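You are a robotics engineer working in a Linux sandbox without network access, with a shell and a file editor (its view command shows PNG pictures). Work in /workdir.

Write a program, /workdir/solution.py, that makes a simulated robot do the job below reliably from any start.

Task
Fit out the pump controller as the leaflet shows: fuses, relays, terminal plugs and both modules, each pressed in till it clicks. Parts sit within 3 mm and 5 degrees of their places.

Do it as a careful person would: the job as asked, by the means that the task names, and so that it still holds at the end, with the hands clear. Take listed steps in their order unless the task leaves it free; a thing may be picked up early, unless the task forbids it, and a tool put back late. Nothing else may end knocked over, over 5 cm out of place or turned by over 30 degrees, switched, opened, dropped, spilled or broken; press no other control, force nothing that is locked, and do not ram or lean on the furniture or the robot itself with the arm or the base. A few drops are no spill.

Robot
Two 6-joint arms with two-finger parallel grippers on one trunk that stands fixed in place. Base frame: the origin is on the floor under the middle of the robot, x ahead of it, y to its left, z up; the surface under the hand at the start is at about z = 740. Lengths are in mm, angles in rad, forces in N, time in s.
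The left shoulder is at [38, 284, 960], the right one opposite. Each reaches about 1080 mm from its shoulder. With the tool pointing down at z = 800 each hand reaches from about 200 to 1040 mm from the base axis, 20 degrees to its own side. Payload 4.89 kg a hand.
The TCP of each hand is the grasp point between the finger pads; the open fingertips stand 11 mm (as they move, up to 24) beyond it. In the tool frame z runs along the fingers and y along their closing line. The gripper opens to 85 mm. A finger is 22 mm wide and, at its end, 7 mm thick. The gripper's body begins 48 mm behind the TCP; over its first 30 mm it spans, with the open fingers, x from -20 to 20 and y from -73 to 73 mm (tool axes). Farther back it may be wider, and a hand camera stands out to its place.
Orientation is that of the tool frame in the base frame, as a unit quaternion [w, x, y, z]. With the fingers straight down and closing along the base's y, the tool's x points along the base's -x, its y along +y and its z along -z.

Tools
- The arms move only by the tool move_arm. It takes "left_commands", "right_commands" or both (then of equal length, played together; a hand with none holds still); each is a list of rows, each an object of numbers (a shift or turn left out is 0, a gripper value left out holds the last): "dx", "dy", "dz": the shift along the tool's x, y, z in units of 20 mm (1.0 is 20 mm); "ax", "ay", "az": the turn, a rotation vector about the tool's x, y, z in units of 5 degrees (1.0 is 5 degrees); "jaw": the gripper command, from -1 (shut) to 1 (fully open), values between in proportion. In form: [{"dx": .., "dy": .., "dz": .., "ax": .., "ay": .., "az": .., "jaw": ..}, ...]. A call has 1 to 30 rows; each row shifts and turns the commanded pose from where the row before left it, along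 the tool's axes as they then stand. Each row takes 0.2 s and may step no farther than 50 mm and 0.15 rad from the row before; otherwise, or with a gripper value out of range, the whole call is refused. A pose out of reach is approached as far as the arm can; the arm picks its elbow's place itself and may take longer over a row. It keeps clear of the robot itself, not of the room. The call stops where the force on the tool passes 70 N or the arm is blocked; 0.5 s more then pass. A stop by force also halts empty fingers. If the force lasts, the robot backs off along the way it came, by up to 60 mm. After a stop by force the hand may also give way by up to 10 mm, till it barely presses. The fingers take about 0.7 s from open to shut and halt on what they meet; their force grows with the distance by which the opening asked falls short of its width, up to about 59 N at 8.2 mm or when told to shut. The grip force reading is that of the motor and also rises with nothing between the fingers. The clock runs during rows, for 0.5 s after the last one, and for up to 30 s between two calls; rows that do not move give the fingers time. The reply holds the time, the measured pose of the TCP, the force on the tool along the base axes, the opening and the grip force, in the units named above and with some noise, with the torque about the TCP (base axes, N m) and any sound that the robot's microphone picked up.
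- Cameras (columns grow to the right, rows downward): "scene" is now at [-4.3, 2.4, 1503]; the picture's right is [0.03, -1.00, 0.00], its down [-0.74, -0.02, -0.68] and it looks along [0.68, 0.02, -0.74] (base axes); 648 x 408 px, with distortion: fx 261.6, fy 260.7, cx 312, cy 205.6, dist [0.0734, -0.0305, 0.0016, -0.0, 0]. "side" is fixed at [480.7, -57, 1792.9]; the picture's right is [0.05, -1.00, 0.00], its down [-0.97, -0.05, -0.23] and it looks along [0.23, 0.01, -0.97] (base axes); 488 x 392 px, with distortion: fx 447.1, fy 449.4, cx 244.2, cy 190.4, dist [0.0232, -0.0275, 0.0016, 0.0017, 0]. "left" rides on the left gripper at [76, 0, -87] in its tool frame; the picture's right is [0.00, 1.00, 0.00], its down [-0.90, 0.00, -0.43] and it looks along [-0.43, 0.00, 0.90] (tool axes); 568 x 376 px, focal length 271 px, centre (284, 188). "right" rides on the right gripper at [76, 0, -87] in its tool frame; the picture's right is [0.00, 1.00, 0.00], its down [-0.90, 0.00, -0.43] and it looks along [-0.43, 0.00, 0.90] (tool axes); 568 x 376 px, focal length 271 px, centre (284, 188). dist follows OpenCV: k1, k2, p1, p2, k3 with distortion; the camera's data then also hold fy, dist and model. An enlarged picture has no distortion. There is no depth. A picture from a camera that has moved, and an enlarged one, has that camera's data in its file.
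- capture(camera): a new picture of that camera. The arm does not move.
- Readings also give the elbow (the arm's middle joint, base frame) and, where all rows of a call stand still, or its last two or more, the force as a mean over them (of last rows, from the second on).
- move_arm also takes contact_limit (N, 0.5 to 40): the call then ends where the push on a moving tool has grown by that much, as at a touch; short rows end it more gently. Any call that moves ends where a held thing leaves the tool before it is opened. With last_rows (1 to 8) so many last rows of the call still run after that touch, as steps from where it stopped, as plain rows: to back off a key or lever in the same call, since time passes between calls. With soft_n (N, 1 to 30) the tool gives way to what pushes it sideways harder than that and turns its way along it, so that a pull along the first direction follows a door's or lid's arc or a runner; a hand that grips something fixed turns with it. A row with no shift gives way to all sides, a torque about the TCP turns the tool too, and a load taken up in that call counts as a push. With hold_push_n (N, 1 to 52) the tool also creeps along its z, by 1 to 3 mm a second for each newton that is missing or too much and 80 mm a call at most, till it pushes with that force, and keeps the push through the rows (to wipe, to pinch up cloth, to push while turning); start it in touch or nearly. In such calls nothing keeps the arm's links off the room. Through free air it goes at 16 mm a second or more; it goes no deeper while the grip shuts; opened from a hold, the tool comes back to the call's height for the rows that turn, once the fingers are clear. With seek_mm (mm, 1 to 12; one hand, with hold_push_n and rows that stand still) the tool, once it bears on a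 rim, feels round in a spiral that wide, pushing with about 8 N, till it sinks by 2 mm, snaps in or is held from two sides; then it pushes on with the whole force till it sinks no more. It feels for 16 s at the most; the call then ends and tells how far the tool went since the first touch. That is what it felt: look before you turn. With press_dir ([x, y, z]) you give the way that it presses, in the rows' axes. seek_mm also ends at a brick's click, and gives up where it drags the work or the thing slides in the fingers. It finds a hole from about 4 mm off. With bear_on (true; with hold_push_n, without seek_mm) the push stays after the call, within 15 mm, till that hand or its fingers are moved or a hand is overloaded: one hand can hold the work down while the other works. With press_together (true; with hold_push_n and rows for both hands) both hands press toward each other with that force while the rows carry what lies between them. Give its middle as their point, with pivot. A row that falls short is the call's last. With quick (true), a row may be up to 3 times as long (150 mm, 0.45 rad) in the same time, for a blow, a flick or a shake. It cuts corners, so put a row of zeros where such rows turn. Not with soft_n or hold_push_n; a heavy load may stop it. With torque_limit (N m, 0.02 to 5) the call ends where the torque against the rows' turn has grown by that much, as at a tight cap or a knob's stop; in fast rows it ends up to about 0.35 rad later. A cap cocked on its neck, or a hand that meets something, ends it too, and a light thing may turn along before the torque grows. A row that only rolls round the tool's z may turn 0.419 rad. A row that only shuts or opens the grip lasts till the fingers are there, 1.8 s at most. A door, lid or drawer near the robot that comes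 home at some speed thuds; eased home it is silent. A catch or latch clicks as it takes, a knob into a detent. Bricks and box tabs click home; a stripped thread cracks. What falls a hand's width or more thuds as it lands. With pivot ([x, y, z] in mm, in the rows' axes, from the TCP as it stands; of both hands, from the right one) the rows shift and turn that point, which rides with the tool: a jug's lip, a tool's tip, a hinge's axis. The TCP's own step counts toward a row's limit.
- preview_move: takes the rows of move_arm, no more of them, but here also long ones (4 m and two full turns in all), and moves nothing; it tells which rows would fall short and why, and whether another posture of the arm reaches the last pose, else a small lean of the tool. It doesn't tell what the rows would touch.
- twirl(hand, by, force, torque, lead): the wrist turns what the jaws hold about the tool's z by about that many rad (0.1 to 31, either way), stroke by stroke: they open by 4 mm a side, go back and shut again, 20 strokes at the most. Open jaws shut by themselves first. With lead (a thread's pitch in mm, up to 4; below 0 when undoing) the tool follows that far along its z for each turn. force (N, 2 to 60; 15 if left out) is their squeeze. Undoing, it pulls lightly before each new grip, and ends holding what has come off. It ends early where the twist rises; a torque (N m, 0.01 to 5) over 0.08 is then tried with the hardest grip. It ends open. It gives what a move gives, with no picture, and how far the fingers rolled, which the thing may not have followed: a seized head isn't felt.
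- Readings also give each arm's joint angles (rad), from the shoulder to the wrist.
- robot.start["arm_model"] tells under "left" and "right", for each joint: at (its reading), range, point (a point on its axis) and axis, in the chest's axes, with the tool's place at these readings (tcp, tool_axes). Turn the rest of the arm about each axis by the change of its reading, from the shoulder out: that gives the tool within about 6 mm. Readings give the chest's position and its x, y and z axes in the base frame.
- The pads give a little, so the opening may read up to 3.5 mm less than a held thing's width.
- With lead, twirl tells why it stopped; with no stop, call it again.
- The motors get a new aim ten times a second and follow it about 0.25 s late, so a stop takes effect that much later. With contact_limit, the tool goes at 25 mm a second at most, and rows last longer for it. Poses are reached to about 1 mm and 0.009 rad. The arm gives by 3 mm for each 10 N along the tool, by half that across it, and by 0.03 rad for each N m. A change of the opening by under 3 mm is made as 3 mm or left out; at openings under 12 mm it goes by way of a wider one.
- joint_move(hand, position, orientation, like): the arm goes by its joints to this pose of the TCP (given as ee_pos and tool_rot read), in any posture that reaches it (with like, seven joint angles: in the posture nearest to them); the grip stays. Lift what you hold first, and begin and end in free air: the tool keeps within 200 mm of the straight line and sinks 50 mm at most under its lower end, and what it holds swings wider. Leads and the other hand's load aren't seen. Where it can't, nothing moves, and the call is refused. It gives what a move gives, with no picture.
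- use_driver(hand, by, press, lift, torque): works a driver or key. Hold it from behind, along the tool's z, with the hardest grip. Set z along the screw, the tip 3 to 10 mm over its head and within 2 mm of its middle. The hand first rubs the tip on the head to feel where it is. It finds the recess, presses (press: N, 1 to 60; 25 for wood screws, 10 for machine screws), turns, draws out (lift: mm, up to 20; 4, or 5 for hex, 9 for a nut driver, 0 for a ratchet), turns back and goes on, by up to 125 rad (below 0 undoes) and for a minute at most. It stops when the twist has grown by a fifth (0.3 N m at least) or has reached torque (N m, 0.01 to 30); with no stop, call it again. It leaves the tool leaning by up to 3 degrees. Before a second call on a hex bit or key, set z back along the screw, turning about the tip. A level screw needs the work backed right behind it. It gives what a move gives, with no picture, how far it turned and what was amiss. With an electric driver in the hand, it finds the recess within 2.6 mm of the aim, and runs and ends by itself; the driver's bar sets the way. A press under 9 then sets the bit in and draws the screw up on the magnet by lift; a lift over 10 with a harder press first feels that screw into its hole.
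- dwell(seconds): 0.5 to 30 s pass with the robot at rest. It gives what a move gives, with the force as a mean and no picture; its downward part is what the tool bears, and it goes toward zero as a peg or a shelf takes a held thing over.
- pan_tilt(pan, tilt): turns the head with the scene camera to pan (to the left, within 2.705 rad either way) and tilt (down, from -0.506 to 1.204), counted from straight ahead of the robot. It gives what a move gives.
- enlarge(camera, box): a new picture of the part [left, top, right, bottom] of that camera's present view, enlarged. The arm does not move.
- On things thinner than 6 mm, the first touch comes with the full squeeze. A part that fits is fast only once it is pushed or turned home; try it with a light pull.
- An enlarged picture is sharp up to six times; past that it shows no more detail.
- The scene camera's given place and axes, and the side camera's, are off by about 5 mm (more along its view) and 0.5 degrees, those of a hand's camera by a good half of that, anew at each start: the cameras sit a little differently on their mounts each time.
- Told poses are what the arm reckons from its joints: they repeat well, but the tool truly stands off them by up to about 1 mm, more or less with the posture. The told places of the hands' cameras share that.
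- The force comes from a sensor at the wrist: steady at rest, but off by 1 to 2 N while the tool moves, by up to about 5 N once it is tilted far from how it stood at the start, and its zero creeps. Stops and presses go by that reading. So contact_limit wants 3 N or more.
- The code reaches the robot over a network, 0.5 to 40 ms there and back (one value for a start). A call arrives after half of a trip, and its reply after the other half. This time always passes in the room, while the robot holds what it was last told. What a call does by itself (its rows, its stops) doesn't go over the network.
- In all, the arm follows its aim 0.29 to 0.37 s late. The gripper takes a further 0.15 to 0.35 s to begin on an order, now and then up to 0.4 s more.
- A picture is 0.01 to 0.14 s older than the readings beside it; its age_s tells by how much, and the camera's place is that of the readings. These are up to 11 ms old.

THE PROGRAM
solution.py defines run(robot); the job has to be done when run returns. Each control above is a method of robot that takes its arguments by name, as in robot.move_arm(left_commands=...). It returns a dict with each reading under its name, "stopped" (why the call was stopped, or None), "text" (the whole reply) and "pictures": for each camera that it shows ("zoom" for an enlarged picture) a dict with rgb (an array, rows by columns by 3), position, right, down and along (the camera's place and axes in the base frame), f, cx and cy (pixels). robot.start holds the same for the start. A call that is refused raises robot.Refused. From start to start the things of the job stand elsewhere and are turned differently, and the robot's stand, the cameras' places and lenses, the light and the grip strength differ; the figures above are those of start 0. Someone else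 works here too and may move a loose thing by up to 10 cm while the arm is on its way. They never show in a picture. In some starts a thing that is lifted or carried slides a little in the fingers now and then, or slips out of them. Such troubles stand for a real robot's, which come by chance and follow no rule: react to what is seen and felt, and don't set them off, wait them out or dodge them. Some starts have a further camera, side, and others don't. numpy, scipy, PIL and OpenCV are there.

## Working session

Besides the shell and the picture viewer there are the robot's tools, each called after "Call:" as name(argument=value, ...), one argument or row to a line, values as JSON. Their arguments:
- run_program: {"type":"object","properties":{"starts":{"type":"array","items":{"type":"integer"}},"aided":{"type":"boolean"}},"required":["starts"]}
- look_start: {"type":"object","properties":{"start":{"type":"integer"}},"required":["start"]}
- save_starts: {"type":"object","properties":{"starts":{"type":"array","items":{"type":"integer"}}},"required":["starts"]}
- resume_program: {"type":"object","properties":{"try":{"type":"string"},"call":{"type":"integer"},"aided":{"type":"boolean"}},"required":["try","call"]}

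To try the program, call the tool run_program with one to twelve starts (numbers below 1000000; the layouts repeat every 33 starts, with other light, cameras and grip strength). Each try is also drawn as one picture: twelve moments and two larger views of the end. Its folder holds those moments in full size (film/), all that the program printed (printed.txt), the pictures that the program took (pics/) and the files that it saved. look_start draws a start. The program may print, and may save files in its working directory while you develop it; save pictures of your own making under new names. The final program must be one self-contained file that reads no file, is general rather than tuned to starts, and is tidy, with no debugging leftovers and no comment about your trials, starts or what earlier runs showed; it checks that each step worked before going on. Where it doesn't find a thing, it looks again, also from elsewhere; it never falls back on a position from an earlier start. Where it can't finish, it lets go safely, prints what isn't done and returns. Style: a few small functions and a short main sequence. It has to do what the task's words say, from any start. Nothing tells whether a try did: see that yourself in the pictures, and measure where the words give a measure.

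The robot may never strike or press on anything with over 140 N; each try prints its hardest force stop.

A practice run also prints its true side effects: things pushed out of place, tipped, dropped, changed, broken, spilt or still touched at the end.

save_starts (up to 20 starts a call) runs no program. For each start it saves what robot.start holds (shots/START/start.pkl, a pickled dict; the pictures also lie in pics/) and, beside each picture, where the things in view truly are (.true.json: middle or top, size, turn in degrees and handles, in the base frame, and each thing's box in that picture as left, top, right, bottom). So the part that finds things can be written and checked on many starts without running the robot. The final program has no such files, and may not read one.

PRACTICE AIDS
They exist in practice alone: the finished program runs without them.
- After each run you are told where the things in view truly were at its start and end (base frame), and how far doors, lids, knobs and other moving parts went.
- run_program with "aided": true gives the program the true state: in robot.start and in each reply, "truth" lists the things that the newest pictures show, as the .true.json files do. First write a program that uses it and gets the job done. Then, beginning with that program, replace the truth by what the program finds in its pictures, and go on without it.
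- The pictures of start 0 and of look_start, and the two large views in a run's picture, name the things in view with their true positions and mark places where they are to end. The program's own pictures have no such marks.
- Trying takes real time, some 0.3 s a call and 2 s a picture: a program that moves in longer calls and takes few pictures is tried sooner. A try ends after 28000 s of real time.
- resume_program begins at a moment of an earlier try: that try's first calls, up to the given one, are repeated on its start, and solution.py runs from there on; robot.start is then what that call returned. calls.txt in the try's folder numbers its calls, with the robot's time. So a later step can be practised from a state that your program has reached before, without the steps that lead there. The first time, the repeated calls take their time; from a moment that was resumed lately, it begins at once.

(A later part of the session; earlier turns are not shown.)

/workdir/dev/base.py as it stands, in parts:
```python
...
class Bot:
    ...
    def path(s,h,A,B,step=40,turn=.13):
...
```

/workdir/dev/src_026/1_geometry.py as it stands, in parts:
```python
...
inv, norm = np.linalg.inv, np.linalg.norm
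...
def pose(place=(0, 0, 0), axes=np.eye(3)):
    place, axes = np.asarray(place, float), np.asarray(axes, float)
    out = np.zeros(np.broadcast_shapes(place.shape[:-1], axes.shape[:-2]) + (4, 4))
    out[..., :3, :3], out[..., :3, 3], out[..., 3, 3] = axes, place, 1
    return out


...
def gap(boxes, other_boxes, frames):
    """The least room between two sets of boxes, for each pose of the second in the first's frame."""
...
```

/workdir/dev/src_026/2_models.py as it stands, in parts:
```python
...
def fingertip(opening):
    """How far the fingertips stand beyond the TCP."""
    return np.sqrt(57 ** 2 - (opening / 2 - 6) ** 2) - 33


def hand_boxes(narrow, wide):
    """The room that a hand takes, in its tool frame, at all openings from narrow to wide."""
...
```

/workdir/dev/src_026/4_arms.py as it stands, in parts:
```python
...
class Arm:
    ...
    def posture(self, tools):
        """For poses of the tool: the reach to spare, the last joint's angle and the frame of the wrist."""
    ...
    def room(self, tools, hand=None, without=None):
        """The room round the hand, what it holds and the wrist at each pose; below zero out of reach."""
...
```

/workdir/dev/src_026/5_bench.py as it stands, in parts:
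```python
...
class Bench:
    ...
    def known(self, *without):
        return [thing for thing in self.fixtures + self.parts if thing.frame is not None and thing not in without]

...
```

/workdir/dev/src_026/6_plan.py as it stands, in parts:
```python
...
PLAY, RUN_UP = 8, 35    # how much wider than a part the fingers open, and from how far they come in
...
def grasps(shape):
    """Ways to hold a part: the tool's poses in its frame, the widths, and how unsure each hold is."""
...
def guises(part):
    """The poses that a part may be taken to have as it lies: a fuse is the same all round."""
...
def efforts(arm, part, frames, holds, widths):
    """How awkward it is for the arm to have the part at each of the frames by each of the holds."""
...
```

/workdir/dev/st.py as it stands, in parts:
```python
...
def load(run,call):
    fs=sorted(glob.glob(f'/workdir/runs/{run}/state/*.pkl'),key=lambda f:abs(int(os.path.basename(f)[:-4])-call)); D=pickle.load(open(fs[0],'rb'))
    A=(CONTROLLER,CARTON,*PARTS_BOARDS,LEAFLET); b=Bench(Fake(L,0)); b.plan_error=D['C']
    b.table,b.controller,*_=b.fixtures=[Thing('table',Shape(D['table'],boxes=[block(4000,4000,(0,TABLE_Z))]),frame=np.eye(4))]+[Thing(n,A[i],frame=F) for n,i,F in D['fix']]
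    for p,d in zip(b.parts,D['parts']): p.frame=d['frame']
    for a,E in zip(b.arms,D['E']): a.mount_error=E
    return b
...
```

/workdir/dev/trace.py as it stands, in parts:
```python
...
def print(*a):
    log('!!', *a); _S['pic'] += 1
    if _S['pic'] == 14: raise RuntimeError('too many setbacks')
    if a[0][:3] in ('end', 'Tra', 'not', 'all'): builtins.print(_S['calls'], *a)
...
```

```bash
cd /workdir && cat src/5_bench.py src/6_plan.py
```

```text
# ---------------------------------------------------------------- bench

class Thing:
    """Something on the bench. Its frame is None while it has not been found."""

    def __init__(self, name, shape, seat=None, frame=None):
        self.name, self.shape, self.seat, self.frame = name, shape, seat, frame

    @property
    def middle(self):
        return carry(self.frame, self.shape.middle)


class Bench:
    """The robot's arms and all that it knows of the things before it."""

    def __init__(self, robot):
        self.robot, self.arms = robot, [Arm(robot, side, self) for side in ("left", "right")]
        self.steps = [[Thing(*part) for part in step] for step in STEPS]
        self.parts, self.fixtures = sum(self.steps, []), []
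        self.table = self.controller = self.plan = None
        self.plan_error = np.eye(4)

    def known(self, *without):
        return [thing for thing in self.fixtures + self.parts if thing.frame is not None and thing not in without]

    def scenery(self, *without):
        return [(thing.shape, thing.frame) for thing in self.known(*without)]

    def seat(self, part):
        return self.controller.frame @ pose(part.seat)

    def move_controller(self, frame):
        """Notes a new pose of the controller, and of the parts in its sockets."""
        change = frame @ inv(self.controller.frame)
        for thing in self.known(*self.fixtures, *[arm.held for arm in self.arms]):
            if apart(thing.frame, self.seat(thing), 0) < 12:
                thing.frame = change @ thing.frame
        self.controller.frame = frame

    def room(self, boxes, frames, without, ample=30.0):
        """The room, up to ample, between boxes at each of the frames and the things on the bench."""
        room, reach = np.full(len(frames), ample), norm(abs(boxes).max((0, 1))) + ample
        for thing in self.known(*without):
            local, (low, high) = inv(thing.frame) @ frames, thing.shape.extent[0]
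            near = (norm(local[:, :3, 3] - np.clip(local[:, :3, 3], low, high), axis=1) < reach) & (room > -10)
            near[near] = gap(thing.shape.extent, boxes, local[near]) < room[near]
            room[near] = np.minimum(room[near], gap(thing.shape.boxes, boxes, local[near]))
        return room

    def hidden(self, point, eyes):
        """For each eye, the share of a point's surroundings that the fixtures hide."""
        spots = point + block(24, 24, 0)[::2]
        return np.mean([np.any([thing.shape.hides(carry(inv(thing.frame), [spot]), carry(inv(thing.frame), eyes))
                                for thing in self.fixtures], axis=0) for spot in spots], axis=0)

    def arm_for(self, point):
        """The arm that gets to a point more easily."""
        return min(self.arms, key=lambda arm: norm(point - arm.rest[:3, 3]) + 100 * (apart(arm.tool, arm.rest, 60) < 30))

    def park(self, but=None):
        for arm in self.arms:
            if arm is not but and apart(arm.tool, arm.rest, 60) > 30:
                arm.travel(arm.rest)


def take_plan(bench):
    """Takes a plan view of the bench with the head camera."""
    bench.park()
    bench.robot.pan_tilt(pan=RANDOM.uniform(0, 0.1), tilt=0.8)
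    picture = bench.robot.capture(camera="scene")["pictures"]["scene"]
    whole = View(picture, camera_frame(picture))
    pixels = whole.project(list(product(range(450, 1120, 30), range(-660, 760, 30), [TABLE_Z])))[0]
    corners = np.unique(np.clip(np.round((pixels / whole.size * 6 - 0.5) * 1.2), 0, 6), axis=0) * whole.size / 7.2
    boxes = np.c_[corners, corners + whole.size / 6].round(1).tolist()
    bench.plan = plan_view([bench.robot.enlarge(camera="scene", box=box)["pictures"]["zoom"] for box in boxes])


def find_fixtures(bench):
    """Finds the table, the controller, the cartons, the leaflet and the parts boards in the plan view."""
    found = [Thing("table", table_top(View(*bench.plan)), frame=np.eye(4))]
    for name, shapes in (("controller", [CONTROLLER]), ("carton", [CARTON] * 6), ("leaflet", [LEAFLET]),
                         ("parts board", list(PARTS_BOARDS))):
        while shapes:
            view = View(*bench.plan, [(thing.shape, thing.frame) for thing in found])
            frame, _, shape = max([(*find_fixture(shape, view), shape) for shape in dict.fromkeys(shapes)], key=merit)
            if frame is None:
                break
            found.append(Thing(name, shape, frame=frame))
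            shapes.remove(shape)
    if not any(thing.shape is CONTROLLER for thing in found):
        raise Setback("the controller is not in sight")
    bench.table, bench.controller, *_ = bench.fixtures = found


def snap_near(thing, view, axis=None):
    """The best fit of a fixture within two centimetres or so of where it is thought to be."""
    shifts = np.array(list(product(range(-21, 22, 7), range(-21, 22, 7), [0])))
    starts = pose(shifts[norm(shifts, axis=1) < 23]) @ thing.frame
    fits = sorted([snap(thing.shape, start, [view], (1.2, 0.5), 0.01, axis) for start in starts], key=merit)
    return max([snap(thing.shape, fit[0], [view], (0.8, 0.4, 0.25), 0.01, axis)[:2] for fit in fits[-4:]], key=merit)


def calibrate(arm, controller):
    """Finds how the hand camera sits on its mount, from the controller seen from several sides."""
    views = []
    for _ in range(5):
        arm.look_at(controller.middle, 215, earlier=views)
        views.append(arm.view(controller.middle, 500, controller))
    fits = [snap_near(controller, view) for view in views]
    sights = [(view.frame, inv(view.frame) @ frame) for view, (frame, support) in zip(views, fits) if support > 0.6]
    if len(sights) < 3:
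        raise Setback("the hand camera does not make out the controller")
    marks = block(200, 100, (25, 25))

    def misfit(steps):
        error, frame = nudged(np.eye(4), steps[:6], 0 * Z), nudged(controller.frame, steps[6:], 0 * Z)
        gaps = [carry(camera @ error @ seen, marks) - carry(frame, marks) for camera, seen in sights]
        return np.r_[np.ravel(gaps), 60 * (frame[2, 3] - TABLE_Z)]

    steps = least_squares(misfit, np.zeros(12), loss="soft_l1").x
    if np.median(abs(misfit(steps))) > 1:
        raise Setback("the hand camera's views do not agree")
    arm.mount_error = arm.mount_error @ nudged(np.eye(4), steps[:6], 0 * Z)
    controller.frame = nudged(controller.frame, steps[6:] * (0, 0, 1, 1, 1, 0), 0 * Z)


def measure(bench, fixture):
    """Where a fixture stands, from a closer look."""
    arm = bench.arm_for(fixture.middle)
    arm.look_at(fixture.middle, 230)
    frame, support = snap_near(fixture, arm.view(fixture.middle, 500, fixture), Z)
    return frame if support > 0.45 else fixture.frame


def survey(bench):
    """Finds the fixtures with the head camera, then measures them with the hand cameras."""
    take_plan(bench)
    find_fixtures(bench)
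    rough = bench.controller.frame
    for arm in bench.arms:
        calibrate(arm, bench.controller)
    bench.plan_error = bench.controller.frame @ inv(rough)
    for fixture in sorted(bench.fixtures[2:], key=lambda thing: thing.middle[1]):
        fixture.frame = bench.plan_error @ fixture.frame
        if fixture.shape is not LEAFLET:
            with suppress(Setback):
                fixture.frame = measure(bench, fixture)


def sight_controller(bench, arm, part):
    """Corrects the controller's pose by what the hand camera sees round a part's seat. Tells whether it could."""
    seat, controller = bench.seat(part), bench.controller
    frame, support, _ = snap(CONTROLLER, controller.frame, [arm.view(seat[:3, 3], 80, controller)], (0.8, 0.4, 0.2, 0.12), 0.01)
    step = np.r_[turn_vector(frame @ inv(seat)), carry(frame, part.seat) - seat[:3, 3]]
    seen = support > 0.45 and abs(step[5]) < 3
    if seen:
        bench.move_controller(nudged(controller.frame, step * (0, 0, 1, 1, 1, 0), part.seat))
    return seen


def check_controller(bench, part):
    """Looks whether the controller has been moved, and finds it anew if so."""
    arm = bench.arm_for(bench.seat(part)[:3, 3])
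    arm.look_at(bench.seat(part)[:3, 3], 175)
    if not sight_controller(bench, arm, part):
        take_plan(bench)
        picture, camera = bench.plan
        frame, _ = find_fixture(CONTROLLER, View(picture, camera, [(bench.table.shape, bench.table.frame)]))
        if frame is None:
            raise Setback("the controller is not in sight")
        bench.move_controller(bench.plan_error @ frame)
        bench.move_controller(measure(bench, bench.controller))


def locate(bench, part, point):
    """Looks for a part near a point, from three sides. Tells whether it is there."""
    shape, arm, radius = part.shape, bench.arm_for(point), part.shape.radius + 20
    arm.look_at(point, 175)
    for trace in traces(shape, arm.view(point, 120, part), near=point, count=2):
        views = [arm.view(trace, radius, part)]
        frame, worth = find_part(shape, views, trace)
        if worth > 0.25:
            break
    else:
        return False
    middle = carry(frame, shape.middle)
    for side in (unit(Z - frame[:3, 2] * (X + Y) + 1.5 * frame[2, 2] * frame[:3, 0] * (shape is RELAY)), Z):
        arm.look_at(middle, 175, side, views)
        views.append(arm.view(middle, radius, part))
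    frame, worth = find_part(shape, views, middle)
    hollow = [part, bench.controller] if shape is FUSE else [part]
    if worth > 0.38 and bench.room(shape.boxes[:1], frame[None], hollow)[0] > -4:
        part.frame = frame
    return part.frame is frame


def plan_traces(bench, part):
    """Places beside the controller where the plan view hints at a part."""
    picture, frame = bench.plan
    view = View(picture, bench.plan_error @ frame, bench.scenery(part))
    inward = inv(bench.controller.frame)
    return [point for point in traces(part.shape, view)
            if not CONTROLLER.hides(carry(inward, [1.2 * point - 0.2 * view.eye]), carry(inward, view.eye))[0]]


def leads(bench, part, last_seen):
    """Places where a part may be, the likeliest first."""
    yield from plan_traces(bench, part)[:6] if last_seen is None else [last_seen]
    take_plan(bench)
    yield from plan_traces(bench, part)[:4]
    grid = np.array(list(product((560, 740, 920), range(-400, 700, 200), [TABLE_Z + 20])))
    for point in [*carry(bench.controller.frame, [(-80, 0, 25), (80, 0, 25)]), *grid]:
        with suppress(Setback):
            arm = bench.arm_for(point)
            arm.look_at(point, 240)
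            yield from traces(part.shape, arm.view(point, 500, part), count=2)


def find(bench, part):
    """Finds a part anew, wherever it is."""
    last_seen = None if part.frame is None else np.minimum(part.middle, (np.inf, np.inf, TABLE_Z + 35))
    part.frame = None
    for point in leads(bench, part, last_seen):
        with suppress(Setback):
            if locate(bench, part, point):
                return
    raise Setback("it is nowhere to be seen")


def find_parts(bench):
    """Finds all parts, the large ones first."""
    for part in sorted(bench.parts, key=lambda part: -part.shape.radius * (part.shape is not FUSE)):
        with suppress(Setback):
            find(bench, part)


# ---------------------------------------------------------------- planning

PLAY, RUN_UP = 8, 35    # how much wider than a part the fingers open, and from how far they come in
DRAG = 0.35             # the share of a fingertip's stroke on its top that a part follows


@lru_cache
def grasps(shape):
    """Ways to hold a part: the tool's poses in its frame, the widths, and how unsure each hold is."""
    body, key = shape.boxes[:2]
    pinches = [(X, body), (Y, body)]
    if shape is not FUSE:
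        pinches.append((Z, key + [0 * Z, shape.extent[0, 1] * Z]))
    cloud, found = RANDOM.uniform(-0.5, 0.5, (4000, 3)), []
    for (closing, box), sign, angle in product(pinches, (1, -1), np.arange(24) * np.pi / 12):
        size, along = np.ptp(box, axis=0), carry(turn(closing * angle), np.roll(closing, 1))
        width, axes = closing @ size, np.column_stack([np.cross(sign * closing, along), sign * closing, along])
        sideways, _, ahead = (cloud * size @ axes).T
        for depth, offset in product((-9, -6, -2.5, 0, 3), (0, -6, 6, -13, 13)):
            share = np.mean((abs(sideways - offset) < 11) & (ahead < depth))
            area = share * size.prod() / width
            if area > 65 or share > 0.9:
                found.append((pose(box.mean(0), axes) @ pose((offset, 0, depth - fingertip(width))), width,
                              150 / area + abs(offset) / 10))
    return [np.array(column) for column in zip(*found)]


def guises(part):
    """The poses that a part may be taken to have as it lies: a fuse is the same all round."""
    if part.shape is not FUSE:
        return part.frame[None]
    length = part.frame[:3, 0]
    across = unit(np.cross(Z, length + 1e-6 * X))
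    level = pose(part.middle, np.column_stack([length, across, np.cross(length, across)]))
    rolled = level @ turn(np.outer((0, -0.3, 0.3, -0.6, 0.6), X))
    return np.concatenate([rolled, rolled @ turn(np.pi * Z)])


def efforts(arm, part, frames, holds, widths):
    """How awkward it is for the arm to have the part at each of the frames by each of the holds."""
    tools = frames[:, None] @ holds
    tilt = np.arccos(np.clip(-tools[..., 2, 2], -1, 1))
    room = np.zeros(tilt.shape)
    for width in set(widths):
        live = (tilt < 1.1) & (widths == width)
        live[live] = np.minimum(*[arm.posture(pose(rise * Z) @ tools[live] @ pose(-back * Z))[0]
                                  for rise, back in ((10, RUN_UP), (60, 0))]) > 4
        hand = hand_boxes(width, width + PLAY)
        hand[hand[:, 1, 2] < 0] += [[-3], [3]]
        hand[:, 0, 2] -= RUN_UP
        room[live] = arm.room(tools[live], hand, part)
    return np.where(room > 0.3, tilt + tilt ** 4 + 1.5 / np.maximum(room, 0.3), np.inf)


def resting_poses(bench, part):
    """Poses in which a part stands firmly on free spots of the table."""
    front = bench.table.shape.solids[0][1][:, 0].min()
    spots = pose(list(product(np.arange(front + 70, 900, 25), range(-350, 351, 25), [TABLE_Z])))
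    free = bench.room(bounds(block(2, 2, (0, 20))), spots, (part, bench.table), ample=150.0)
    spots = spots[fittest(part.shape, spots, free - apart(spots, pose((600, 0, TABLE_Z)), 0) / 4, 2, 200)]
    poses = []
    for face in FACES:
        corners = carry(face, np.vstack([block(*box.T) for box in part.shape.boxes]) - part.shape.middle)
        height = -corners[:, 2].min()
        if np.ptp(corners[corners[:, 2] < 2 - height, :2], axis=0).min() > 6:
            poses += [spot @ turn(Z * k * np.pi / 4) @ pose(height * Z) @ face @ pose(-part.shape.middle)
                      for spot in spots for k in range(8)]
    return np.array(poses)


def next_move(bench, part, whim):
    """The first leg of the easiest way to the seat, if any: arm, the part's pose, hold, width and where to set it.

    The place is None for the seat. Whim adds chance to the choice, so that a new try differs from the last."""
    holds, widths, risks = grasps(part.shape)
    price = 2 + risks + whim * RANDOM.random((2, len(holds)))
    starts, stops = guises(part), (pose(6 * Z * (part.shape is FUSE) + 2 * Z) @ bench.seat(part))[None]
    take = np.array([efforts(arm, part, starts, holds, widths) for arm in bench.arms])
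    slant = np.arccos(unit(bench.arms[0].camera(holds)[:, :3, 3] - part.shape.middle)[:, 2])
    for bearable in (9, np.inf):
        put = np.array([efforts(arm, part, stops, holds, widths) for arm in bench.arms])
        put[:, 0] += 14 * np.maximum(slant - 0.7, 0)    # a camera that looks from the side cannot line the part up
        to_go = np.r_[0, np.full(len(stops) - 1, np.inf)]
        wobble = (carry(stops[1:], part.shape.middle)[:, 2] - TABLE_Z) / 15
        for _ in range(4):
            onward = price + (put + to_go[:, None]).min(1)
            to_go[1:] = (put[:, 1:] + onward[:, None]).min((0, 2)) + wobble
        total = take + onward[:, None]
        if total.min() < bearable:
            side, start, grasp = np.unravel_index(total.argmin(), total.shape)
            stop = (put[side, :, grasp] + to_go).argmin()
            return bench.arms[side], starts[start], holds[grasp], widths[grasp], stops[stop] if stop else None
        stops = np.concatenate([stops[:1], resting_poses(bench, part)])


def ways_out(bench, part):
    """Ways to slide a part by its top: the fingertips' poses, their strokes, and how hard it is to grip after each."""
    frame, body = guises(part)[0], part.shape.boxes[:1]
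    slides = RANDOM.normal(size=(100, 3)) * np.ptp(body[0], axis=0) / 4 @ frame[:3, :3].T * (X + Y)
    room = np.min([bench.room(body, pose(share * slides) @ frame, [part]) for share in (0.25, 0.5, 0.75, 1)], axis=0)
    effort = np.min([efforts(arm, part, pose(slides) @ frame, *grasps(part.shape)[:2]) for arm in bench.arms], axis=(0, 2))
    corners = carry(frame, np.vstack([block(*box.T) for box in part.shape.boxes]))
    top, picks = corners[corners[:, 2] > corners[:, 2].max() - 2].mean(0), np.arange(1500) % len(slides)
    tops = pose(top - slides[picks] + RANDOM.uniform(-5, 5, (len(picks), 3)) * (X + Y)) @ spins(len(picks))
    return tops, slides[picks] / DRAG, (np.minimum(effort, 6) / 2 - np.minimum(room, 0))[picks]
```

```bash
cd /workdir && cat src/7_skills.py dev/trace.py
```

```text
# ---------------------------------------------------------------- skills

def glance(arm, part, axis=None):
    """The part's pose as the hand camera sees it from where it is; None if it is not about where it should be.

    One picture tells little of depth and turn, so these are kept unless another pose fits clearly better."""
    shape, views = part.shape, [arm.view(part.middle, part.shape.radius + 14, part)]
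    sight = unit(part.middle - views[0].eye)
    kept, support, _ = snap(shape, part.frame, views, (0.3, 0.2, 0.12), 0.01, sight, turns=False)
    starts = jostled(shape, part.frame, 4 if support > 0.55 else 50, axis)
    moved, worth = max([outline_match(shape, start, views, axis) for start in starts], key=merit)
    if support > max(0.35, 0.88 * worth) and apart(kept, part.frame, 0) < 2.5:
        return kept
    return moved if worth > 0.35 else None


def pick(arm, part, hold, width):
    """Grips a part by that hold and lifts it."""
    middle = part.shape.middle
    arm.open_to(width + PLAY)
    arm.travel(part.frame @ hold @ pose(-RUN_UP * Z))
    seen = glance(arm, part)
    if seen is None or apart(seen, part.frame, 15) > 5:
        raise Setback("it has moved")
    part.frame = seen
    arm.settle(seen @ hold @ pose(-RUN_UP * Z))
    if not arm.feel_to(seen @ hold):
        raise Setback("the fingers met something")
    arm.settle(seen @ hold)
    arm.open_to(0)
    if abs(arm.opening - width) > 4:
        arm.open_to(width + PLAY)
        raise Setback("the fingers did not get hold of it")
    lay = inv(arm.tool) @ seen
    step = np.r_[turn_vector(lay @ hold) * Y, (carry(lay, middle) - carry(inv(hold), middle)) * (X + Z)]
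    arm.held, arm.grip = part, nudged(inv(hold), step, middle)
    if not arm.feel_to(pose(15 * Z) @ arm.tool) or arm.shift(35 * Z):
        raise Setback("it did not come up with the fingers")


def check_grip(arm):
    """Sees how the part sits in the fingers."""
    frame = glance(arm, arm.held, arm.tool[:3, 1]) if arm.opening > 4 else None
    if frame is None:
        raise Setback("it has slipped")
    arm.held.frame, arm.grip = frame, inv(arm.tool) @ frame


def bear_down(arm, point, target, most):
    """Lowers a point of the tool toward a target till it is there, clicks or bears with that force; then eases off.

    In the air it keeps over the target, in touch it gives way sideways. Tells whether it clicked."""
    free, clicks, strain = arm.force, arm.clicks, np.zeros(3)
    for count in range(1, 45):
        load, miss, before = arm.force - free, target - carry(arm.tool, point), arm.tool[:3, 3]
        if arm.clicks > clicks or load[2] > most or miss[2] > 0:
            break
        touching = norm(load) > 2
        step = np.clip(0.1 * load if touching else miss / min(count, 4), -5, 5) * (X + Y) - 1.5 * Z
        if arm.shift(step):
            return arm.clicks > clicks
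        strain = strain * touching + step - (arm.tool[:3, 3] - before)
    if load[2] > 6:
        arm.shift(-strain * (1 - 3 / load[2]))
    return arm.clicks > clicks


def let_go(arm):
    """Opens the fingers and draws them back. Fingertips that have caught on something come free when shut."""
    arm.held, wide = None, arm.opening + PLAY
    for _ in range(3):
        arm.open_to(wide)
        if arm.feel_to(arm.tool @ pose(-RUN_UP * Z)):
            return
        arm.open_to(0)
        arm.shift(6 * Z)
    arm.open_to(wide)
    raise Setback("the fingers are caught")


def put(bench, arm, place):
    """Stands the held part at a place on the table or, with None, sets it into its socket. Tells whether it clicked."""
    part, seating = arm.held, place is None
    place, rim = (bench.seat(part), max(7, -part.shape.extent[0, 0, 2])) if seating else (place, 0)
    arm.travel(pose((rim + 20) * Z) @ place @ inv(arm.grip))
    check_grip(arm)
    close = pose((rim + 7) * Z) @ place @ inv(arm.grip)
    if arm.room(pose(-7 * Z) @ close[None], without=part)[0] < -3 or not arm.feel_to(close):
        raise Setback("it sits askew in the fingers")
    height, most = -4, 2
    if seating:
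        check_grip(arm)
        if not sight_controller(bench, arm, part):
            raise Setback("the socket is not where it was")
        # The fingers are too wide for a fuse's clip, so a fuse is let go just over it.
        place, (height, most) = bench.seat(part), (10, 2) if part.shape is FUSE else (-4, 40)
    clicked = bear_down(arm, arm.grip[:3, 3], place[:3, 3] + height * Z, most)
    let_go(arm)
    return clicked


def finger(bench, part, tops, slides, costs, force):
    """Bears on a part with shut fingers at the handiest of the tops, and slides them. Returns how far off they ended."""
    tip, hand = fingertip(0) * Z, hand_boxes(0, 0)
    tools = tops @ pose(tip, DOWN)
    stages = [pose(offset) @ tools for offset in (28 * Z, 0 * Z, slides / 2, slides)]
    ease = [np.min([arm.room(stage, hand, part) for stage in stages], axis=0, initial=3)
            - costs - apart(tools, arm.tool, 100) / 300 for arm in bench.arms]
    side, way = np.unravel_index(np.argmax(ease), np.shape(ease))
    arm = bench.arms[side]
    arm.open_to(0)
    arm.travel(stages[0][way])
    arm.feel_to(pose(12 * Z) @ tools[way])
    bear_down(arm, tip, tops[way, :3, 3] - 4 * Z, force)
    arm.feel_to(pose(slides[way]) @ arm.tool, 12)
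    offset = carry(arm.tool, tip) - tops[way, :3, 3]
    arm.shift(30 * Z)
    return offset


def press(bench, part):
    """Presses on a part that sits in its socket, till it clicks or plainly goes no farther."""
    tops = bench.seat(part) @ pose(part.shape.extent[0, 1] * Z) @ turn(np.outer(np.arange(4), Z * np.pi / 2))
    part.frame = pose(finger(bench, part, tops, np.zeros((4, 3)), np.array((0, 2, 0, 2)), 56) * Z) @ bench.seat(part)


def bring_on(bench, part, whim):
    """Takes a part one move nearer to its seat, or slides it to where it can be gripped. Tells whether it clicked in."""
    move = next_move(bench, part, whim)
    if move is None:
        part.frame = pose(finger(bench, part, *ways_out(bench, part), 3) * DRAG * (X + Y)) @ part.frame
        return False
    arm, part.frame, hold, width, place = move
    pick(arm, part, hold, width)
    return put(bench, arm, place)


def off_seat(bench, part):
    """How far a part is beside its seat, how far above it, and by what angle it is turned from it."""
    local = inv(bench.seat(part)) @ guises(part)
    return np.array([norm(local[0, :2, 3]), abs(local[0, 2, 3]), norm(turn_vector(local), axis=1).min()])


def inspect(bench, part):
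    """Checks from two sides that a part is where it was left, and finds it anew if it is not."""
    arm, views = bench.arm_for(part.middle), []
    for _ in range(2):
        arm.look_at(part.middle, 175, Z, views)
        views.append(arm.view(part.middle, part.shape.radius + 20, part))
    if off_seat(bench, part)[0] < 10:
        sight_controller(bench, arm, part)
    frame, worth = max([match(part.shape, start, views) for start in jostled(part.shape, part.frame, 16)], key=merit)
    if worth < 0.55:
        return find(bench, part)
    part.frame = frame


def lay_aside(bench, arm):
    """Lowers whatever the fingers hold onto a free spot of the table or, failing that, where they are."""
    part, stops = arm.held, resting_poses(bench, arm.held)
    cost = efforts(arm, part, stops, inv(arm.grip)[None], np.array([arm.opening]))[:, 0]
    tool = stops[np.argmin(cost + carry(stops, part.shape.middle)[:, 2] / 10)] @ inv(arm.grip)
    if np.isinf(cost.min()):
        tool = pose(carry(stops[0], part.shape.middle) + 30 * Z, DOWN)
    with suppress(Setback):
        arm.travel(pose(30 * Z) @ tool)
    arm.feel_to(pose((TABLE_Z - arm.tool[2, 3]) * Z) @ arm.tool)


def free_hands(bench):
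    """Puts down what a hand holds, unless that sits fast, and takes the hands up from the bench."""
    for arm in bench.arms:
        if arm.held:
            arm.open_to(0)
            if arm.opening < 4:
                arm.held = None
            else:
                if arm.feel_to(pose(20 * Z) @ arm.tool):
                    lay_aside(bench, arm)
                let_go(arm)
        if not any([arm.room(arm.tool[None])[0] > 8 or arm.feel_to(pose(RUN_UP * way) @ arm.tool)
                    for way in (-arm.tool[:3, 2], Z, Z - X)]):
            raise Setback("the fingers are caught")


# ---------------------------------------------------------------- the job

HOME, ENTERED = (2.5, 2.8, 0.08), (2.5, 9.5, 0.3)    # limits of off_seat for a part that is home, and one that is set in


def fit(bench, part):
    """Gets one part into its seat. Tells whether it was pressed in and is seen to be home."""
    unsure, clicked, pressed = part.frame is None, False, False
    for attempt in range(24):
        try:
            if unsure:
                free_hands(bench)
                check_controller(bench, part)
                find(bench, part)
                unsure = False
            offset = off_seat(bench, part)
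            if (clicked or pressed) and all(offset < HOME):
                return True
            if not pressed and all(offset < ENTERED):
                press(bench, part)
                pressed = True
            else:
                if pressed and part.shape is RELAY and offset[0] < 1.2 and offset[1] > 6.5:
                    part.frame = part.frame @ turn(np.pi * Z)    # it stands on its key, so it is the wrong way round
                clicked = pressed = False
                clicked = bring_on(bench, part, np.clip(attempt / 2 - 1, 0, 3))
            inspect(bench, part)
        except (Setback, bench.robot.Refused) as trouble:
            print(f"{part.name}: {trouble}")
            unsure = True
    return False


def persist(step, bench):
    """Gives a step three tries."""
    for _ in range(2):
        with suppress(Setback):
            return step(bench)
    return step(bench)


def run(robot):
    bench = Bench(robot)
    to_do = list(bench.parts)
    with suppress(Setback, robot.Refused):
        persist(survey, bench)
        find_parts(bench)
        while to_do and fit(bench, to_do[0]):
            to_do.pop(0)
    with suppress(Setback, robot.Refused):
        free_hands(bench)
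        bench.park()
    print("not done: " + ", ".join(part.name for part in to_do) if to_do else "all parts are home")


# ======================= development tracer (not part of the final program)
import pickle, time, os, builtins, traceback
np.set_printoptions(precision=1, suppress=True, linewidth=220)
_LOG = open('log.txt', 'w'); _S = dict(calls=0, t=0, pic=0, best=None, bench=None)
def log(*a): builtins.print('%d %.0f' % (_S['calls'], _S['t']), *a, file=_LOG, flush=True)
def print(*a):
    log('!!', *a); _S['pic'] += 1
    if _S['pic'] == 14: raise RuntimeError('too many setbacks')
    if a[0][:3] in ('end', 'Tra', 'not', 'all'): builtins.print(_S['calls'], *a)
def _six(T): return np.r_[T[:3, 3], np.degrees(turn_vector(T))]
def _diff(A, B, p=(0, 0, 0)): return np.r_[carry(A, p) - carry(B, p), np.degrees(turn_vector(A @ inv(B)))]
def _save(tag, shape, frame, views):
    ims = []
    for v in views:
        im = v.rgb[:, :, ::-1].copy()
        if frame is not None:
            for q in v.project(carry(frame, visible_edges(shape, frame, v)[0]))[0]: cv2.circle(im, tuple(int(a) for a in q * 16), 12, (255, 0, 255), -1, cv2.LINE_AA, 4)
        cv2.putText(im, '%d %s' % (_S['calls'], tag), (5, 22), 0, .8, (0, 255, 255), 2); ims.append(im)
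    os.makedirs('dbg', exist_ok=True)
    for k, im in enumerate(ims): cv2.imwrite('dbg/%04d_%s%d.jpg' % (_S['calls'], tag, k), im)
class _Robot:
    def __init__(s, r): s.r, s.start, s.Refused = r, r.start, r.Refused
    def __getattr__(s, name):
        def call(**k):
            r = getattr(s.r, name)(**k); _S['calls'] += 1; _S['t'] = r.get('time', _S['t'])
            if _S['t'] > 2700: raise RuntimeError('too long')
            if name == 'move_arm':
                h = 'left' if 'left_commands' in k else 'right'; o = {a: b for a, b in k.items() if 'commands' not in a}
                extra = [l for l in r['text'].split('\n') if not l.startswith(('left', 'right', 'time', 'chest', 'head', 'stops so'))]
                if r['stopped'] or 'jaw' in k[h + '_commands'][0] or 'heard' in r['text'] or norm(r[h + '_contact_force']) > 8 and 'bd' not in _S:
                    log('    mv', h[0], o, np.array(r[h + '_ee_pos']), 'F', np.array(r[h + '_contact_force']), 'op', r[h + '_opening'], ' | '.join(extra).replace('the force on the tool changed by as much as was asked', 'TOUCH').split(';')[0][:160])
            return r
        return call
def _wrap(name, after=None, before=None):
    f = globals()[name]
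    def g(*a, **k):
        if before: before(*a, **k)
        r = f(*a, **k)
        if after: after(r, *a, **k)
        return r
    globals()[name] = g
def _m(r, shape, frame, views, axis=None):
    if _S['best'] is None or r[1] > _S['best'][1]: _S['best'] = (r[0], r[1], views)
def _clear(*a, **k): _S['best'] = None
def _gl(r, arm, part, axis=None):
    F, m, V = _S['best']; R = inv(arm.tool); log('  glance' if axis is None else '  grip', '%.2f' % _S['kept'][1], _diff(R @ _S['kept'][0], R @ part.frame, part.shape.middle)[:3], '%.2f' % m, _diff(R @ F, R @ part.frame, part.shape.middle), 'NONE' if r is None else '' if np.allclose(r[:3, :3], part.frame[:3, :3], atol=1e-4) else 'MOVED'); _save('glance' if axis is None else 'grip', part.shape, F if r is None else r, V)
def _sn(r, shape, frame, views, *a, **k):
    _S['snap'] = (r, views)
    if 'turns' in k: _S['kept'] = r
def _ss0(bench, arm, part): _S['ctl'] = bench.controller.frame
def _ss(ok, bench, arm, part):
    r, V = _S['snap']; log('  seat %.2f' % r[1], _diff(r[0], _S['ctl'], part.seat), '' if ok else 'NOT SEEN'); _save('seat', CONTROLLER, r[0], V)
_wrap('sight_controller', _ss, _ss0)
def _in(r, bench, part):
    F, m, V = _S['best']; log(' inspect %.2f' % m, _diff(part.frame, _S['was'], part.shape.middle), 'off', np.array(off_seat(bench, part)) * (1, 1, 57.3)); _save('insp', part.shape, F, V)
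def _in0(bench, part): _S['best'] = None; _S['was'] = part.frame
def _tilt(T): return round(np.degrees(np.arccos(min(1, -T[2, 2]))) * np.sign(T[2, 0] + 1e-3))
def _nm(r, bench, part, whim):
    if r is None: return log('PLAN', part.name, 'left w 0', part.middle, '0 > 0 DRAG')
    arm, F, H, w, stop = r; G = bench.seat(part) if stop is None else stop
    log('PLAN', part.name, arm.side, 'w %.0f' % w, part.middle, _tilt(F @ H), '>', _tilt(G @ H), 'seat' if stop is None else G[:3, 3], 'cpu %.0f' % time.process_time())
def _state(bench, part, *a):
    _S['bench'] = bench; os.makedirs('state', exist_ok=True); A = (CONTROLLER, CARTON, *PARTS_BOARDS, LEAFLET)
    pickle.dump(dict(table=bench.table.shape.solids, fix=[(t.name, A.index(t.shape), t.frame) for t in bench.fixtures[1:]], parts=[{k: v for k, v in vars(p).items() if k != 'shape'} for p in bench.parts],
                     at=bench.parts.index(part), E=[a.mount_error for a in bench.arms], C=bench.plan_error), open('state/%d.pkl' % _S['calls'], 'wb'))
_wrap('outline_match', _m); _wrap('snap', _sn); _wrap('glance', _gl, _clear); _wrap('inspect', _in, _in0); _wrap('next_move', _nm, _state)
_wrap('find_part', lambda r, shape, views, point: (log('  find_part', len(views), '%.2f' % r[1], carry(r[0], shape.middle), 'up', r[0][2, :3]), _save('find', shape, r[0], views)))
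_wrap('find', None, lambda bench, part: log('FIND', part.name))
_wrap('take_plan', lambda r, bench: (log('take_plan'), _save('plan', None, None, [View(*bench.plan)])))
_wrap('snap_near', lambda r, thing, view, axis=None: (log('  near', thing.name, '%.2f' % r[1], _diff(r[0], thing.frame)), _save('near', thing.shape, r[0], [view])))
_wrap('calibrate', lambda r, arm, c: log('calib', arm.side, _six(arm.mount_error), _six(c.frame)))
def _bd0(arm, point, target, most): _S['bd'] = (arm, point, target + 4 * Z, arm.force, [])
def _bd(r, arm, point, target, most):
    T = _S.pop('bd')[4]; k = next((i for i, t in enumerate(T) if t[1][2] > 2), len(T) - 1)
    log('  bear %d %s' % (most, 'CLICK' if r else '-'), 'lat', T[max(k - 1, 0)][0][:2], ' '.join('%.1f/%.0f' % (t[0][2], t[1][2]) for t in T[k:]), 'end', T[-1][0][:2], 'Flat', T[max(len(T) - 2, 0)][1][:2], T[-1][1][:2], 'cop', *[np.cross(Z, t[2] * 1000 - T[0][2] * 1000 + np.cross(t[3], t[1]))[:2] / t[1][2] for t in T if t[1][2] > 12][:2])
_wrap('bear_down', _bd, _bd0)
_read = Arm.read
def _rd(self, reply):
    _read(self, reply)
    if 'bd' in _S:
        arm, point, target, free, T = _S['bd']; R = self.bench.controller.frame[:3, :3]; T.append(((carry(arm.tool, point) - target) @ R, (arm.force - free) @ R, np.array(reply[arm.side + '_torque']) @ R, (arm.tool[:3, 3] - target) @ R))
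Arm.read = _rd
_wrap('press', None, lambda bench, part: (_state(bench, part), log('PRESS', part.name, 'home tcp z %.1f' % (bench.seat(part)[2, 3] + part.shape.extent[0, 1, 2] + fingertip(0)))))
_wrap('fit', lambda r, bench, part: log('FIT', part.name, r, _six(inv(bench.seat(part)) @ part.frame) if r else ''))
_run = run
def run(robot):
    if RESUME:
        D = pickle.load(open(RESUME, 'rb')); A = (CONTROLLER, CARTON, *PARTS_BOARDS, LEAFLET); _S['calls'] = int(os.path.basename(RESUME)[:-4])
        import json; R = _Robot(robot); d0 = os.path.dirname(os.path.dirname(RESUME))
        R.start = pickle.load(open(d0 + '/start.pkl' if os.path.exists(d0 + '/start.pkl') else '/workdir/shots/%s/start.pkl' % d0.split('start')[1], 'rb')); pickle.dump(R.start, open('start.pkl', 'wb'))
        bench = Bench(R); now = R.dwell(seconds=0.5)
        for a in bench.arms: a.read(now)
        bench.plan_error = D['C']
        bench.table, bench.controller, *_ = bench.fixtures = [Thing('table', Shape(D['table'], boxes=[block(4000, 4000, (0, TABLE_Z))]), frame=np.eye(4))] + [Thing(n, A[i], frame=F) for n, i, F in D['fix']]
        for p, d in zip(bench.parts, D['parts']): vars(p).update(d)
        for a, E in zip(bench.arms, D['E']): a.mount_error = E
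        for part in bench.parts[D['at']:][:RESUME_N]:
            if not fit(bench, part): break
        return
    pickle.dump(dict(robot.start), open('start.pkl', 'wb'))
    try: _run(_Robot(robot))
    except Exception: print('Tra', traceback.format_exc()[-500:])
    import resource; print('end sb=%d t=%.0f cpu=%.0f mem=%d' % (_S['pic'] - 1, _S['t'], time.process_time(), resource.getrusage(0).ru_maxrss / 1024))
RESUME = None; RESUME_N = 11
```

```bash
cd /workdir && ls runs | tail -12; cat tools/lg.sh; tools/lg.sh 026_start48 130 420 'PLAN|!!|FIT|bear|inspect|FIND' 200
```

```text
021_start30
022_start30
023_start6
024_start6
025_start6
026_start42
026_start43
026_start44
026_start45
026_start46
026_start47
026_start48
#!/bin/bash
# lg.sh RUN FROM TO [pattern]
awk -v a=$2 -v b=$3 '$1>=a && $1<=b' /workdir/runs/$1/log.txt | grep -E "${4:-.}" | sed -E 's/^([0-9]+) [0-9]+ +/\1 /; s/ +/ /g; s/\[ /[/g; s/ \]/]/g; s/-?0\.([] ])/0\1/g; s/\.([] ])/\1/g; s/\((left|right) hand\)//' | cut -c1-${5:-170}
141 PLAN fuse left w 0 [836.1 394.5 745.5] 0 > 0 DRAG
154 bear 3 - lat [0.2 0] -0.0/2 -0.4/5 end [0.8 -0.6] Flat [0.8 -0.3] [1.2 -1] cop
160 inspect 0.79 [0.8 1.5 -0.1 1 -1.9 0] off [555.7 21.7 39.8]
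160 PLAN fuse left w 10 [834.5 406.8 745.4] 0 > 0 seat cpu 71
179 bear 2 - lat [0.2 0.4] -4.1/0 end [0.3 0.5] Flat [0.2 -0.2] [-0.1 -0.3] cop
187 inspect 0.84 [0.8 0.2 -3.6 1.1 1.8 -0.1] off [0.2 6.3 0]
202 bear 56 CLICK lat [0 0] 4.8/4 4.4/6 4.1/8 3.6/10 3.5/13 0.8/10 -0.1/2 end [0.3 0.3] Flat [-0.1 0.3] [0.2 0.4] cop [-4.2 0.2]
209 inspect 0.83 [-0.3 -0.1 0.6 0.2 0 0.5] off [0.5 0.6 0.6]
209 FIT fuse True [0.5 -0.2 0.6 0 -0.2 0.6]
209 PLAN fuse left w 10 [929.9 135.8 745.6] 15 > 15 seat cpu 75
227 bear 2 - lat [0.4 0.3] -4.2/0 end [-0.7 -0.5] Flat [0.5 0] [0.4 0.3] cop
235 inspect 0.84 [0.4 1.6 -3.5 0.1 -0.1 0.1] off [0.2 6.3 0.1]
250 bear 56 CLICK lat [-0.3 0.1] 5.1/3 4.9/4 4.2/7 3.8/8 3.2/10 3.2/13 -0.2/10 -0.7/3 end [0.1 -1.2] Flat [-0.2 -0.4] [-0.1 0.1] cop [-1.6 -4.7]
257 inspect 0.83 [-0.4 -0.1 0.7 0.4 0.5 0.6] off [0.7 0 0.7]
257 FIT fuse True [0.7 0 0 0.6 -0.2 0.7]
257 PLAN fuse left w 0 [954.6 17.8 745.8] 0 > 0 DRAG
258 !! fuse: there is no clear way
260 FIND fuse
267 PLAN fuse left w 10 [954.8 18 745.1] -15 > -15 [534.5 250 745] cpu 82
286 bear 2 - lat [0.3 -0.1] 0.5/7 0.5/3 end [0.3 0] Flat [-0.4 1.1] [-0.1 -0.7] cop
292 inspect 0.73 [-0.2 0.7 0.1 0 -0.1 -0.2] off [306 21.5 67.1]
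292 PLAN fuse left w 10 [534.5 250.9 745.6] 0 > 0 seat cpu 83
314 bear 2 - lat [-0.1 0.1] -5.9/-0 end [-0.6 0.2] Flat [-0.1 -0.2] [-0.6 0] cop
321 inspect 0.84 [0.4 0.4 -1.6 2 4.4 0.5] off [0.2 6.5 0.1]
337 bear 56 CLICK lat [-0.1 0.2] 5.3/3 4.9/5 4.4/8 3.7/9 3.6/12 2.9/13 1.8/13 -0.4/12 -0.3/5 end [-0.2 -0.7] Flat [0.1 -0.7] [-0.2 1] cop [4.6 -2] [1 -4.1]
344 inspect 0.84 [0.2 -0.3 0.7 -0.2 0.1 0] off [0.4 0.4 0.2]
344 FIT fuse True [-0.4 0.1 0.4 0 0.2 -0.1]
344 PLAN relay left w 28 [790.5 283.1 761.6] 45 > -45 [534.5 250 748] cpu 90
361 bear 2 - lat [0.5 0.2] 0.8/3 end [0.4 0.1] Flat [-0.1 0.2] [-0.6 -0.2] cop
367 inspect 0.74 [-0.1 -0.8 0.1 0.3 0.4 -0.1] off [350.8 18.2 67.3]
367 PLAN relay left w 22 [534.5 249.7 762.9] 0 > 0 seat cpu 91
402 bear 40 CLICK lat [-0.3 0.7] 7.9/4 7.4/6 6.8/8 6.6/11 6.4/13 6.0/17 6.0/18 5.5/20 5.2/22 4.7/26 4.6/28 4.4/30 4.1/32 0.8/28 0.8/5 end [-0.3 0.3] Flat [-0.3 1] [0 0.6] cop [0.6 -6.8] [2.5 -4.4]
410 inspect 0.74 [0.8 0.1 0.1 0 -1.1 -0.1] off [0 0.9 1.3]
410 FIT relay True [0 0 0.9 -1.2 -0.3 0]
410 PLAN relay left w 44 [879.4 399.1 752] 0 > 0 [544.4 215.1 751] cpu 97
```

```bash
cd /workdir && cat dev/st.py; ls runs/026_start48 runs/026_start48/film runs/026_start48/state; ls runs/026_start48/dbg | grep plan
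```

```text
import sys,glob,json,pickle,numpy as np,cv2,os
sys.path.insert(0,'/workdir/dev'); import lib as L; from lib import *; from fake import Fake
np.set_printoptions(precision=2,suppress=True,linewidth=200)
def load(run,call):
    fs=sorted(glob.glob(f'/workdir/runs/{run}/state/*.pkl'),key=lambda f:abs(int(os.path.basename(f)[:-4])-call)); D=pickle.load(open(fs[0],'rb'))
    A=(CONTROLLER,CARTON,*PARTS_BOARDS,LEAFLET); b=Bench(Fake(L,0)); b.plan_error=D['C']
    b.table,b.controller,*_=b.fixtures=[Thing('table',Shape(D['table'],boxes=[block(4000,4000,(0,TABLE_Z))]),frame=np.eye(4))]+[Thing(n,A[i],frame=F) for n,i,F in D['fix']]
    for p,d in zip(b.parts,D['parts']): p.frame=d['frame']
    for a,E in zip(b.arms,D['E']): a.mount_error=E
    return b
def pics(run): return sorted(glob.glob(f'/workdir/runs/{run}/pics/*zoom.json'),key=lambda f:int(os.path.basename(f).split('_')[0]))
def view(f,arm,scenery=()):
    j=json.load(open(f)); j['rgb']=cv2.imread(glob.glob(f[:-5]+'.[pj][np]g')[0])[:,:,::-1].copy(); return View(j,camera_frame(j)@arm.mount_error,scenery)
runs/026_start48:
calls.txt
dbg
film
film.png
log.txt
pics
printed.txt
solution.py
start.pkl
state

runs/026_start48/film:
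00_0s.png
01_54s.png
02_124s.png
03_180s.png
04_256s.png
05_358s.png
06_551s.png
07_755s.png
08_930s.png
09_1086s.png
10_1337s.png
11_1511s.png

runs/026_start48/state:
141.pkl
160.pkl
187.pkl
209.pkl
235.pkl
257.pkl
267.pkl
292.pkl
321.pkl
344.pkl
367.pkl
410.pkl
435.pkl
477.pkl
499.pkl
524.pkl
567.pkl
593.pkl
629.pkl
657.pkl
681.pkl
722.pkl
747.pkl
780.pkl
804.pkl
844.pkl
0019_plan0.jpg
```

View /workdir/runs/026_start48/dbg/0019_plan0.jpg

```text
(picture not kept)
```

```bash
cd /workdir && cat > /tmp/t1.py <<'E'
import sys; sys.path.insert(0,'/workdir/dev')
from st import *
for call,i in ((141,0),(257,2),(267,2)):
    b=load('026_start48',call); part=b.parts[i]
    print(call,part.middle,part.frame[:3,0])
    holds,widths,risks=grasps(part.shape)
    for arm in b.arms:
        e=efforts(arm,part,guises(part),holds,widths); print(arm.side,np.isfinite(e).sum(),e.min())
    print([ (t.name,round(float(gap(t.shape.boxes,part.shape.boxes,inv(t.frame)@part.frame)[0]),1)) for t in b.known(part) if gap(t.shape.boxes,part.shape.boxes,inv(t.frame)@part.frame)[0]<60])
print([(t.name,t.frame[:3,3],t.frame[:3,2]) for t in b.fixtures if t.name=='leaflet'])
E
python3 /tmp/t1.py
```

```text
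141 [836.07 394.47 745.45] [-0.29  0.96 -0.  ]
left 0 inf
right 0 inf
[('table', -0.8), ('carton', 35.1), ('parts board', 5.0), ('relay', 13.7)]
257 [954.57  17.81 745.79] [1.   0.05 0.  ]
left 0 inf
right 0 inf
[('table', 0.7)]
267 [954.82  17.97 745.11] [-1.   -0.05 -0.  ]
left 4 2.6011853181013045
right 0 inf
[('table', -1.5)]
[('leaflet', array([1056.15,   -0.  ,  740.  ]), array([ 0.58, -0.  ,  0.81]))]
```

```bash
cd /workdir && cat > /tmp/t2.py <<'E'
import sys; sys.path.insert(0,'/workdir/dev')
from st import *
b=load('026_start48',257); part=b.parts[2]
holds,widths,risks=grasps(part.shape); print(len(holds))
arm=b.arms[0]; F=guises(part)[0]
for H,w,r in zip(holds,widths,risks):
    T=F@H
    if w==10 and T[2,2]<-0.45 and T[0,2]>=-0.01 and T[0,0]<0:
        loc=inv(H)[:3,3]
        hand=hand_boxes(w,w+PLAY)
        print('tilt %.0f off %.0f depth %.1f risk %.1f'%(np.degrees(np.arccos(-T[2,2])),-loc[0],fingertip(w)-loc[2],r),'spare',np.array([arm.posture(pose(rise*Z)@T@pose(-back*Z))[0] for rise,back in ((10,35),(60,0))]),'room',b.room(hand,T[None],[part]), arm.room(T[None],hand,part))
E
python3 /tmp/t2.py
```

```text
452
tilt 60 off -0 depth -2.5 risk 1.9 spare [111.36  91.81] room [-25.41] [-33.31]
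tilt 60 off 6 depth -2.5 risk 2.5 spare [112.77  93.54] room [-30.61] [-38.49]
tilt 60 off 13 depth -2.5 risk 3.5 spare [114.35  95.49] room [-36.68] [-44.54]
tilt 60 off 0 depth 0.0 risk 1.6 spare [109.34  89.82] room [-26.66] [-34.56]
tilt 60 off 6 depth 0.0 risk 2.2 spare [110.75  91.54] room [-31.86] [-39.75]
tilt 60 off 13 depth 0.0 risk 3.3 spare [112.33  93.49] room [-37.92] [-45.8]
tilt 60 off 0 depth 3.0 risk 1.4 spare [106.92  87.43] room [-28.15] [-36.07]
tilt 60 off -6 depth 3.0 risk 2.9 spare [105.48  85.67] room [-22.95] [-30.89]
tilt 60 off 6 depth 3.0 risk 2.0 spare [108.32  89.14] room [-33.35] [-41.26]
tilt 60 off 13 depth 3.0 risk 3.3 spare [109.89  91.08] room [-39.42] [-47.31]
tilt 45 off 6 depth -2.5 risk 2.6 spare [105.71  86.38] room [-4.49] [-4.49]
tilt 45 off 13 depth -2.5 risk 3.4 spare [109.42  90.33] room [-9.45] [-9.45]
tilt 45 off 0 depth 0.0 risk 2.0 spare [100.84  81.36] room [-2.01] [-2.01]
tilt 45 off 6 depth 0.0 risk 2.2 spare [104.05  84.77] room [-6.26] [-6.26]
tilt 45 off 13 depth -0.0 risk 3.2 spare [107.76  88.72] room [-11.22] [-5.8]
tilt 45 off 0 depth 3.0 risk 1.6 spare [98.86 79.44] room [-4.13] [-4.13]
tilt 45 off 6 depth 3.0 risk 1.9 spare [102.07  82.84] room [-8.38] [-8.38]
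tilt 45 off 13 depth 3.0 risk 3.2 spare [105.77  86.78] room [-13.33] [-6.31]
tilt 30 off 6 depth -2.5 risk 2.8 spare [70.14 54.47] room [-0.58] [-0.58]
tilt 30 off 13 depth -2.5 risk 3.5 spare [75.39 59.85] room [-4.09] [-4.09]
tilt 30 off 6 depth 0.0 risk 2.2 spare [69.08 53.46] room [-2.74] [-2.74]
tilt 30 off 13 depth 0.0 risk 3.2 spare [74.32 58.83] room [-6.25] [-6.25]
tilt 30 off -0 depth 3.0 risk 1.7 spare [63.28 47.63] room [-2.33] [-2.33]
tilt 30 off 6 depth 3.0 risk 1.9 spare [67.79 52.24] room [-5.34] [-5.34]
tilt 30 off 13 depth 3.0 risk 3.1 spare [73.03 57.6 ] room [-8.85] [-8.85]
tilt 15 off 6 depth 0.0 risk 2.4 spare [12.95  3.56] room [1.35] [1.35]
tilt 15 off 13 depth 0.0 risk 3.3 spare [19.01  9.67] room [-0.47] [-0.47]
tilt 15 off 0 depth 3.0 risk 1.5 spare [ 7.26 -2.1 ] room [0.02] [0.02]
tilt 15 off -6 depth 3.0 risk 2.4 spare [ 2.04 -7.35] room [1.58] [-99.]
tilt 15 off 6 depth 3.0 risk 2.0 spare [12.47  3.15] room [-1.54] [-1.54]
tilt 15 off 13 depth 3.0 risk 3.1 spare [18.54  9.25] room [-3.36] [-3.36]
tilt 0 off 0 depth 3.0 risk 1.4 spare [-61.26 -63.03] room [2.76] [-99.]
tilt 0 off -6 depth 3.0 risk 2.0 spare [-66.63 -68.39] room [2.77] [-99.]
tilt 0 off 6 depth 3.0 risk 2.0 spare [-55.9  -57.68] room [2.75] [-99.]
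tilt 0 off -13 depth 3.0 risk 3.0 spare [-72.9  -74.65] room [2.78] [-99.]
tilt 0 off 13 depth 3.0 risk 3.1 spare [-49.65 -51.45] room [2.74] [-99.]
```

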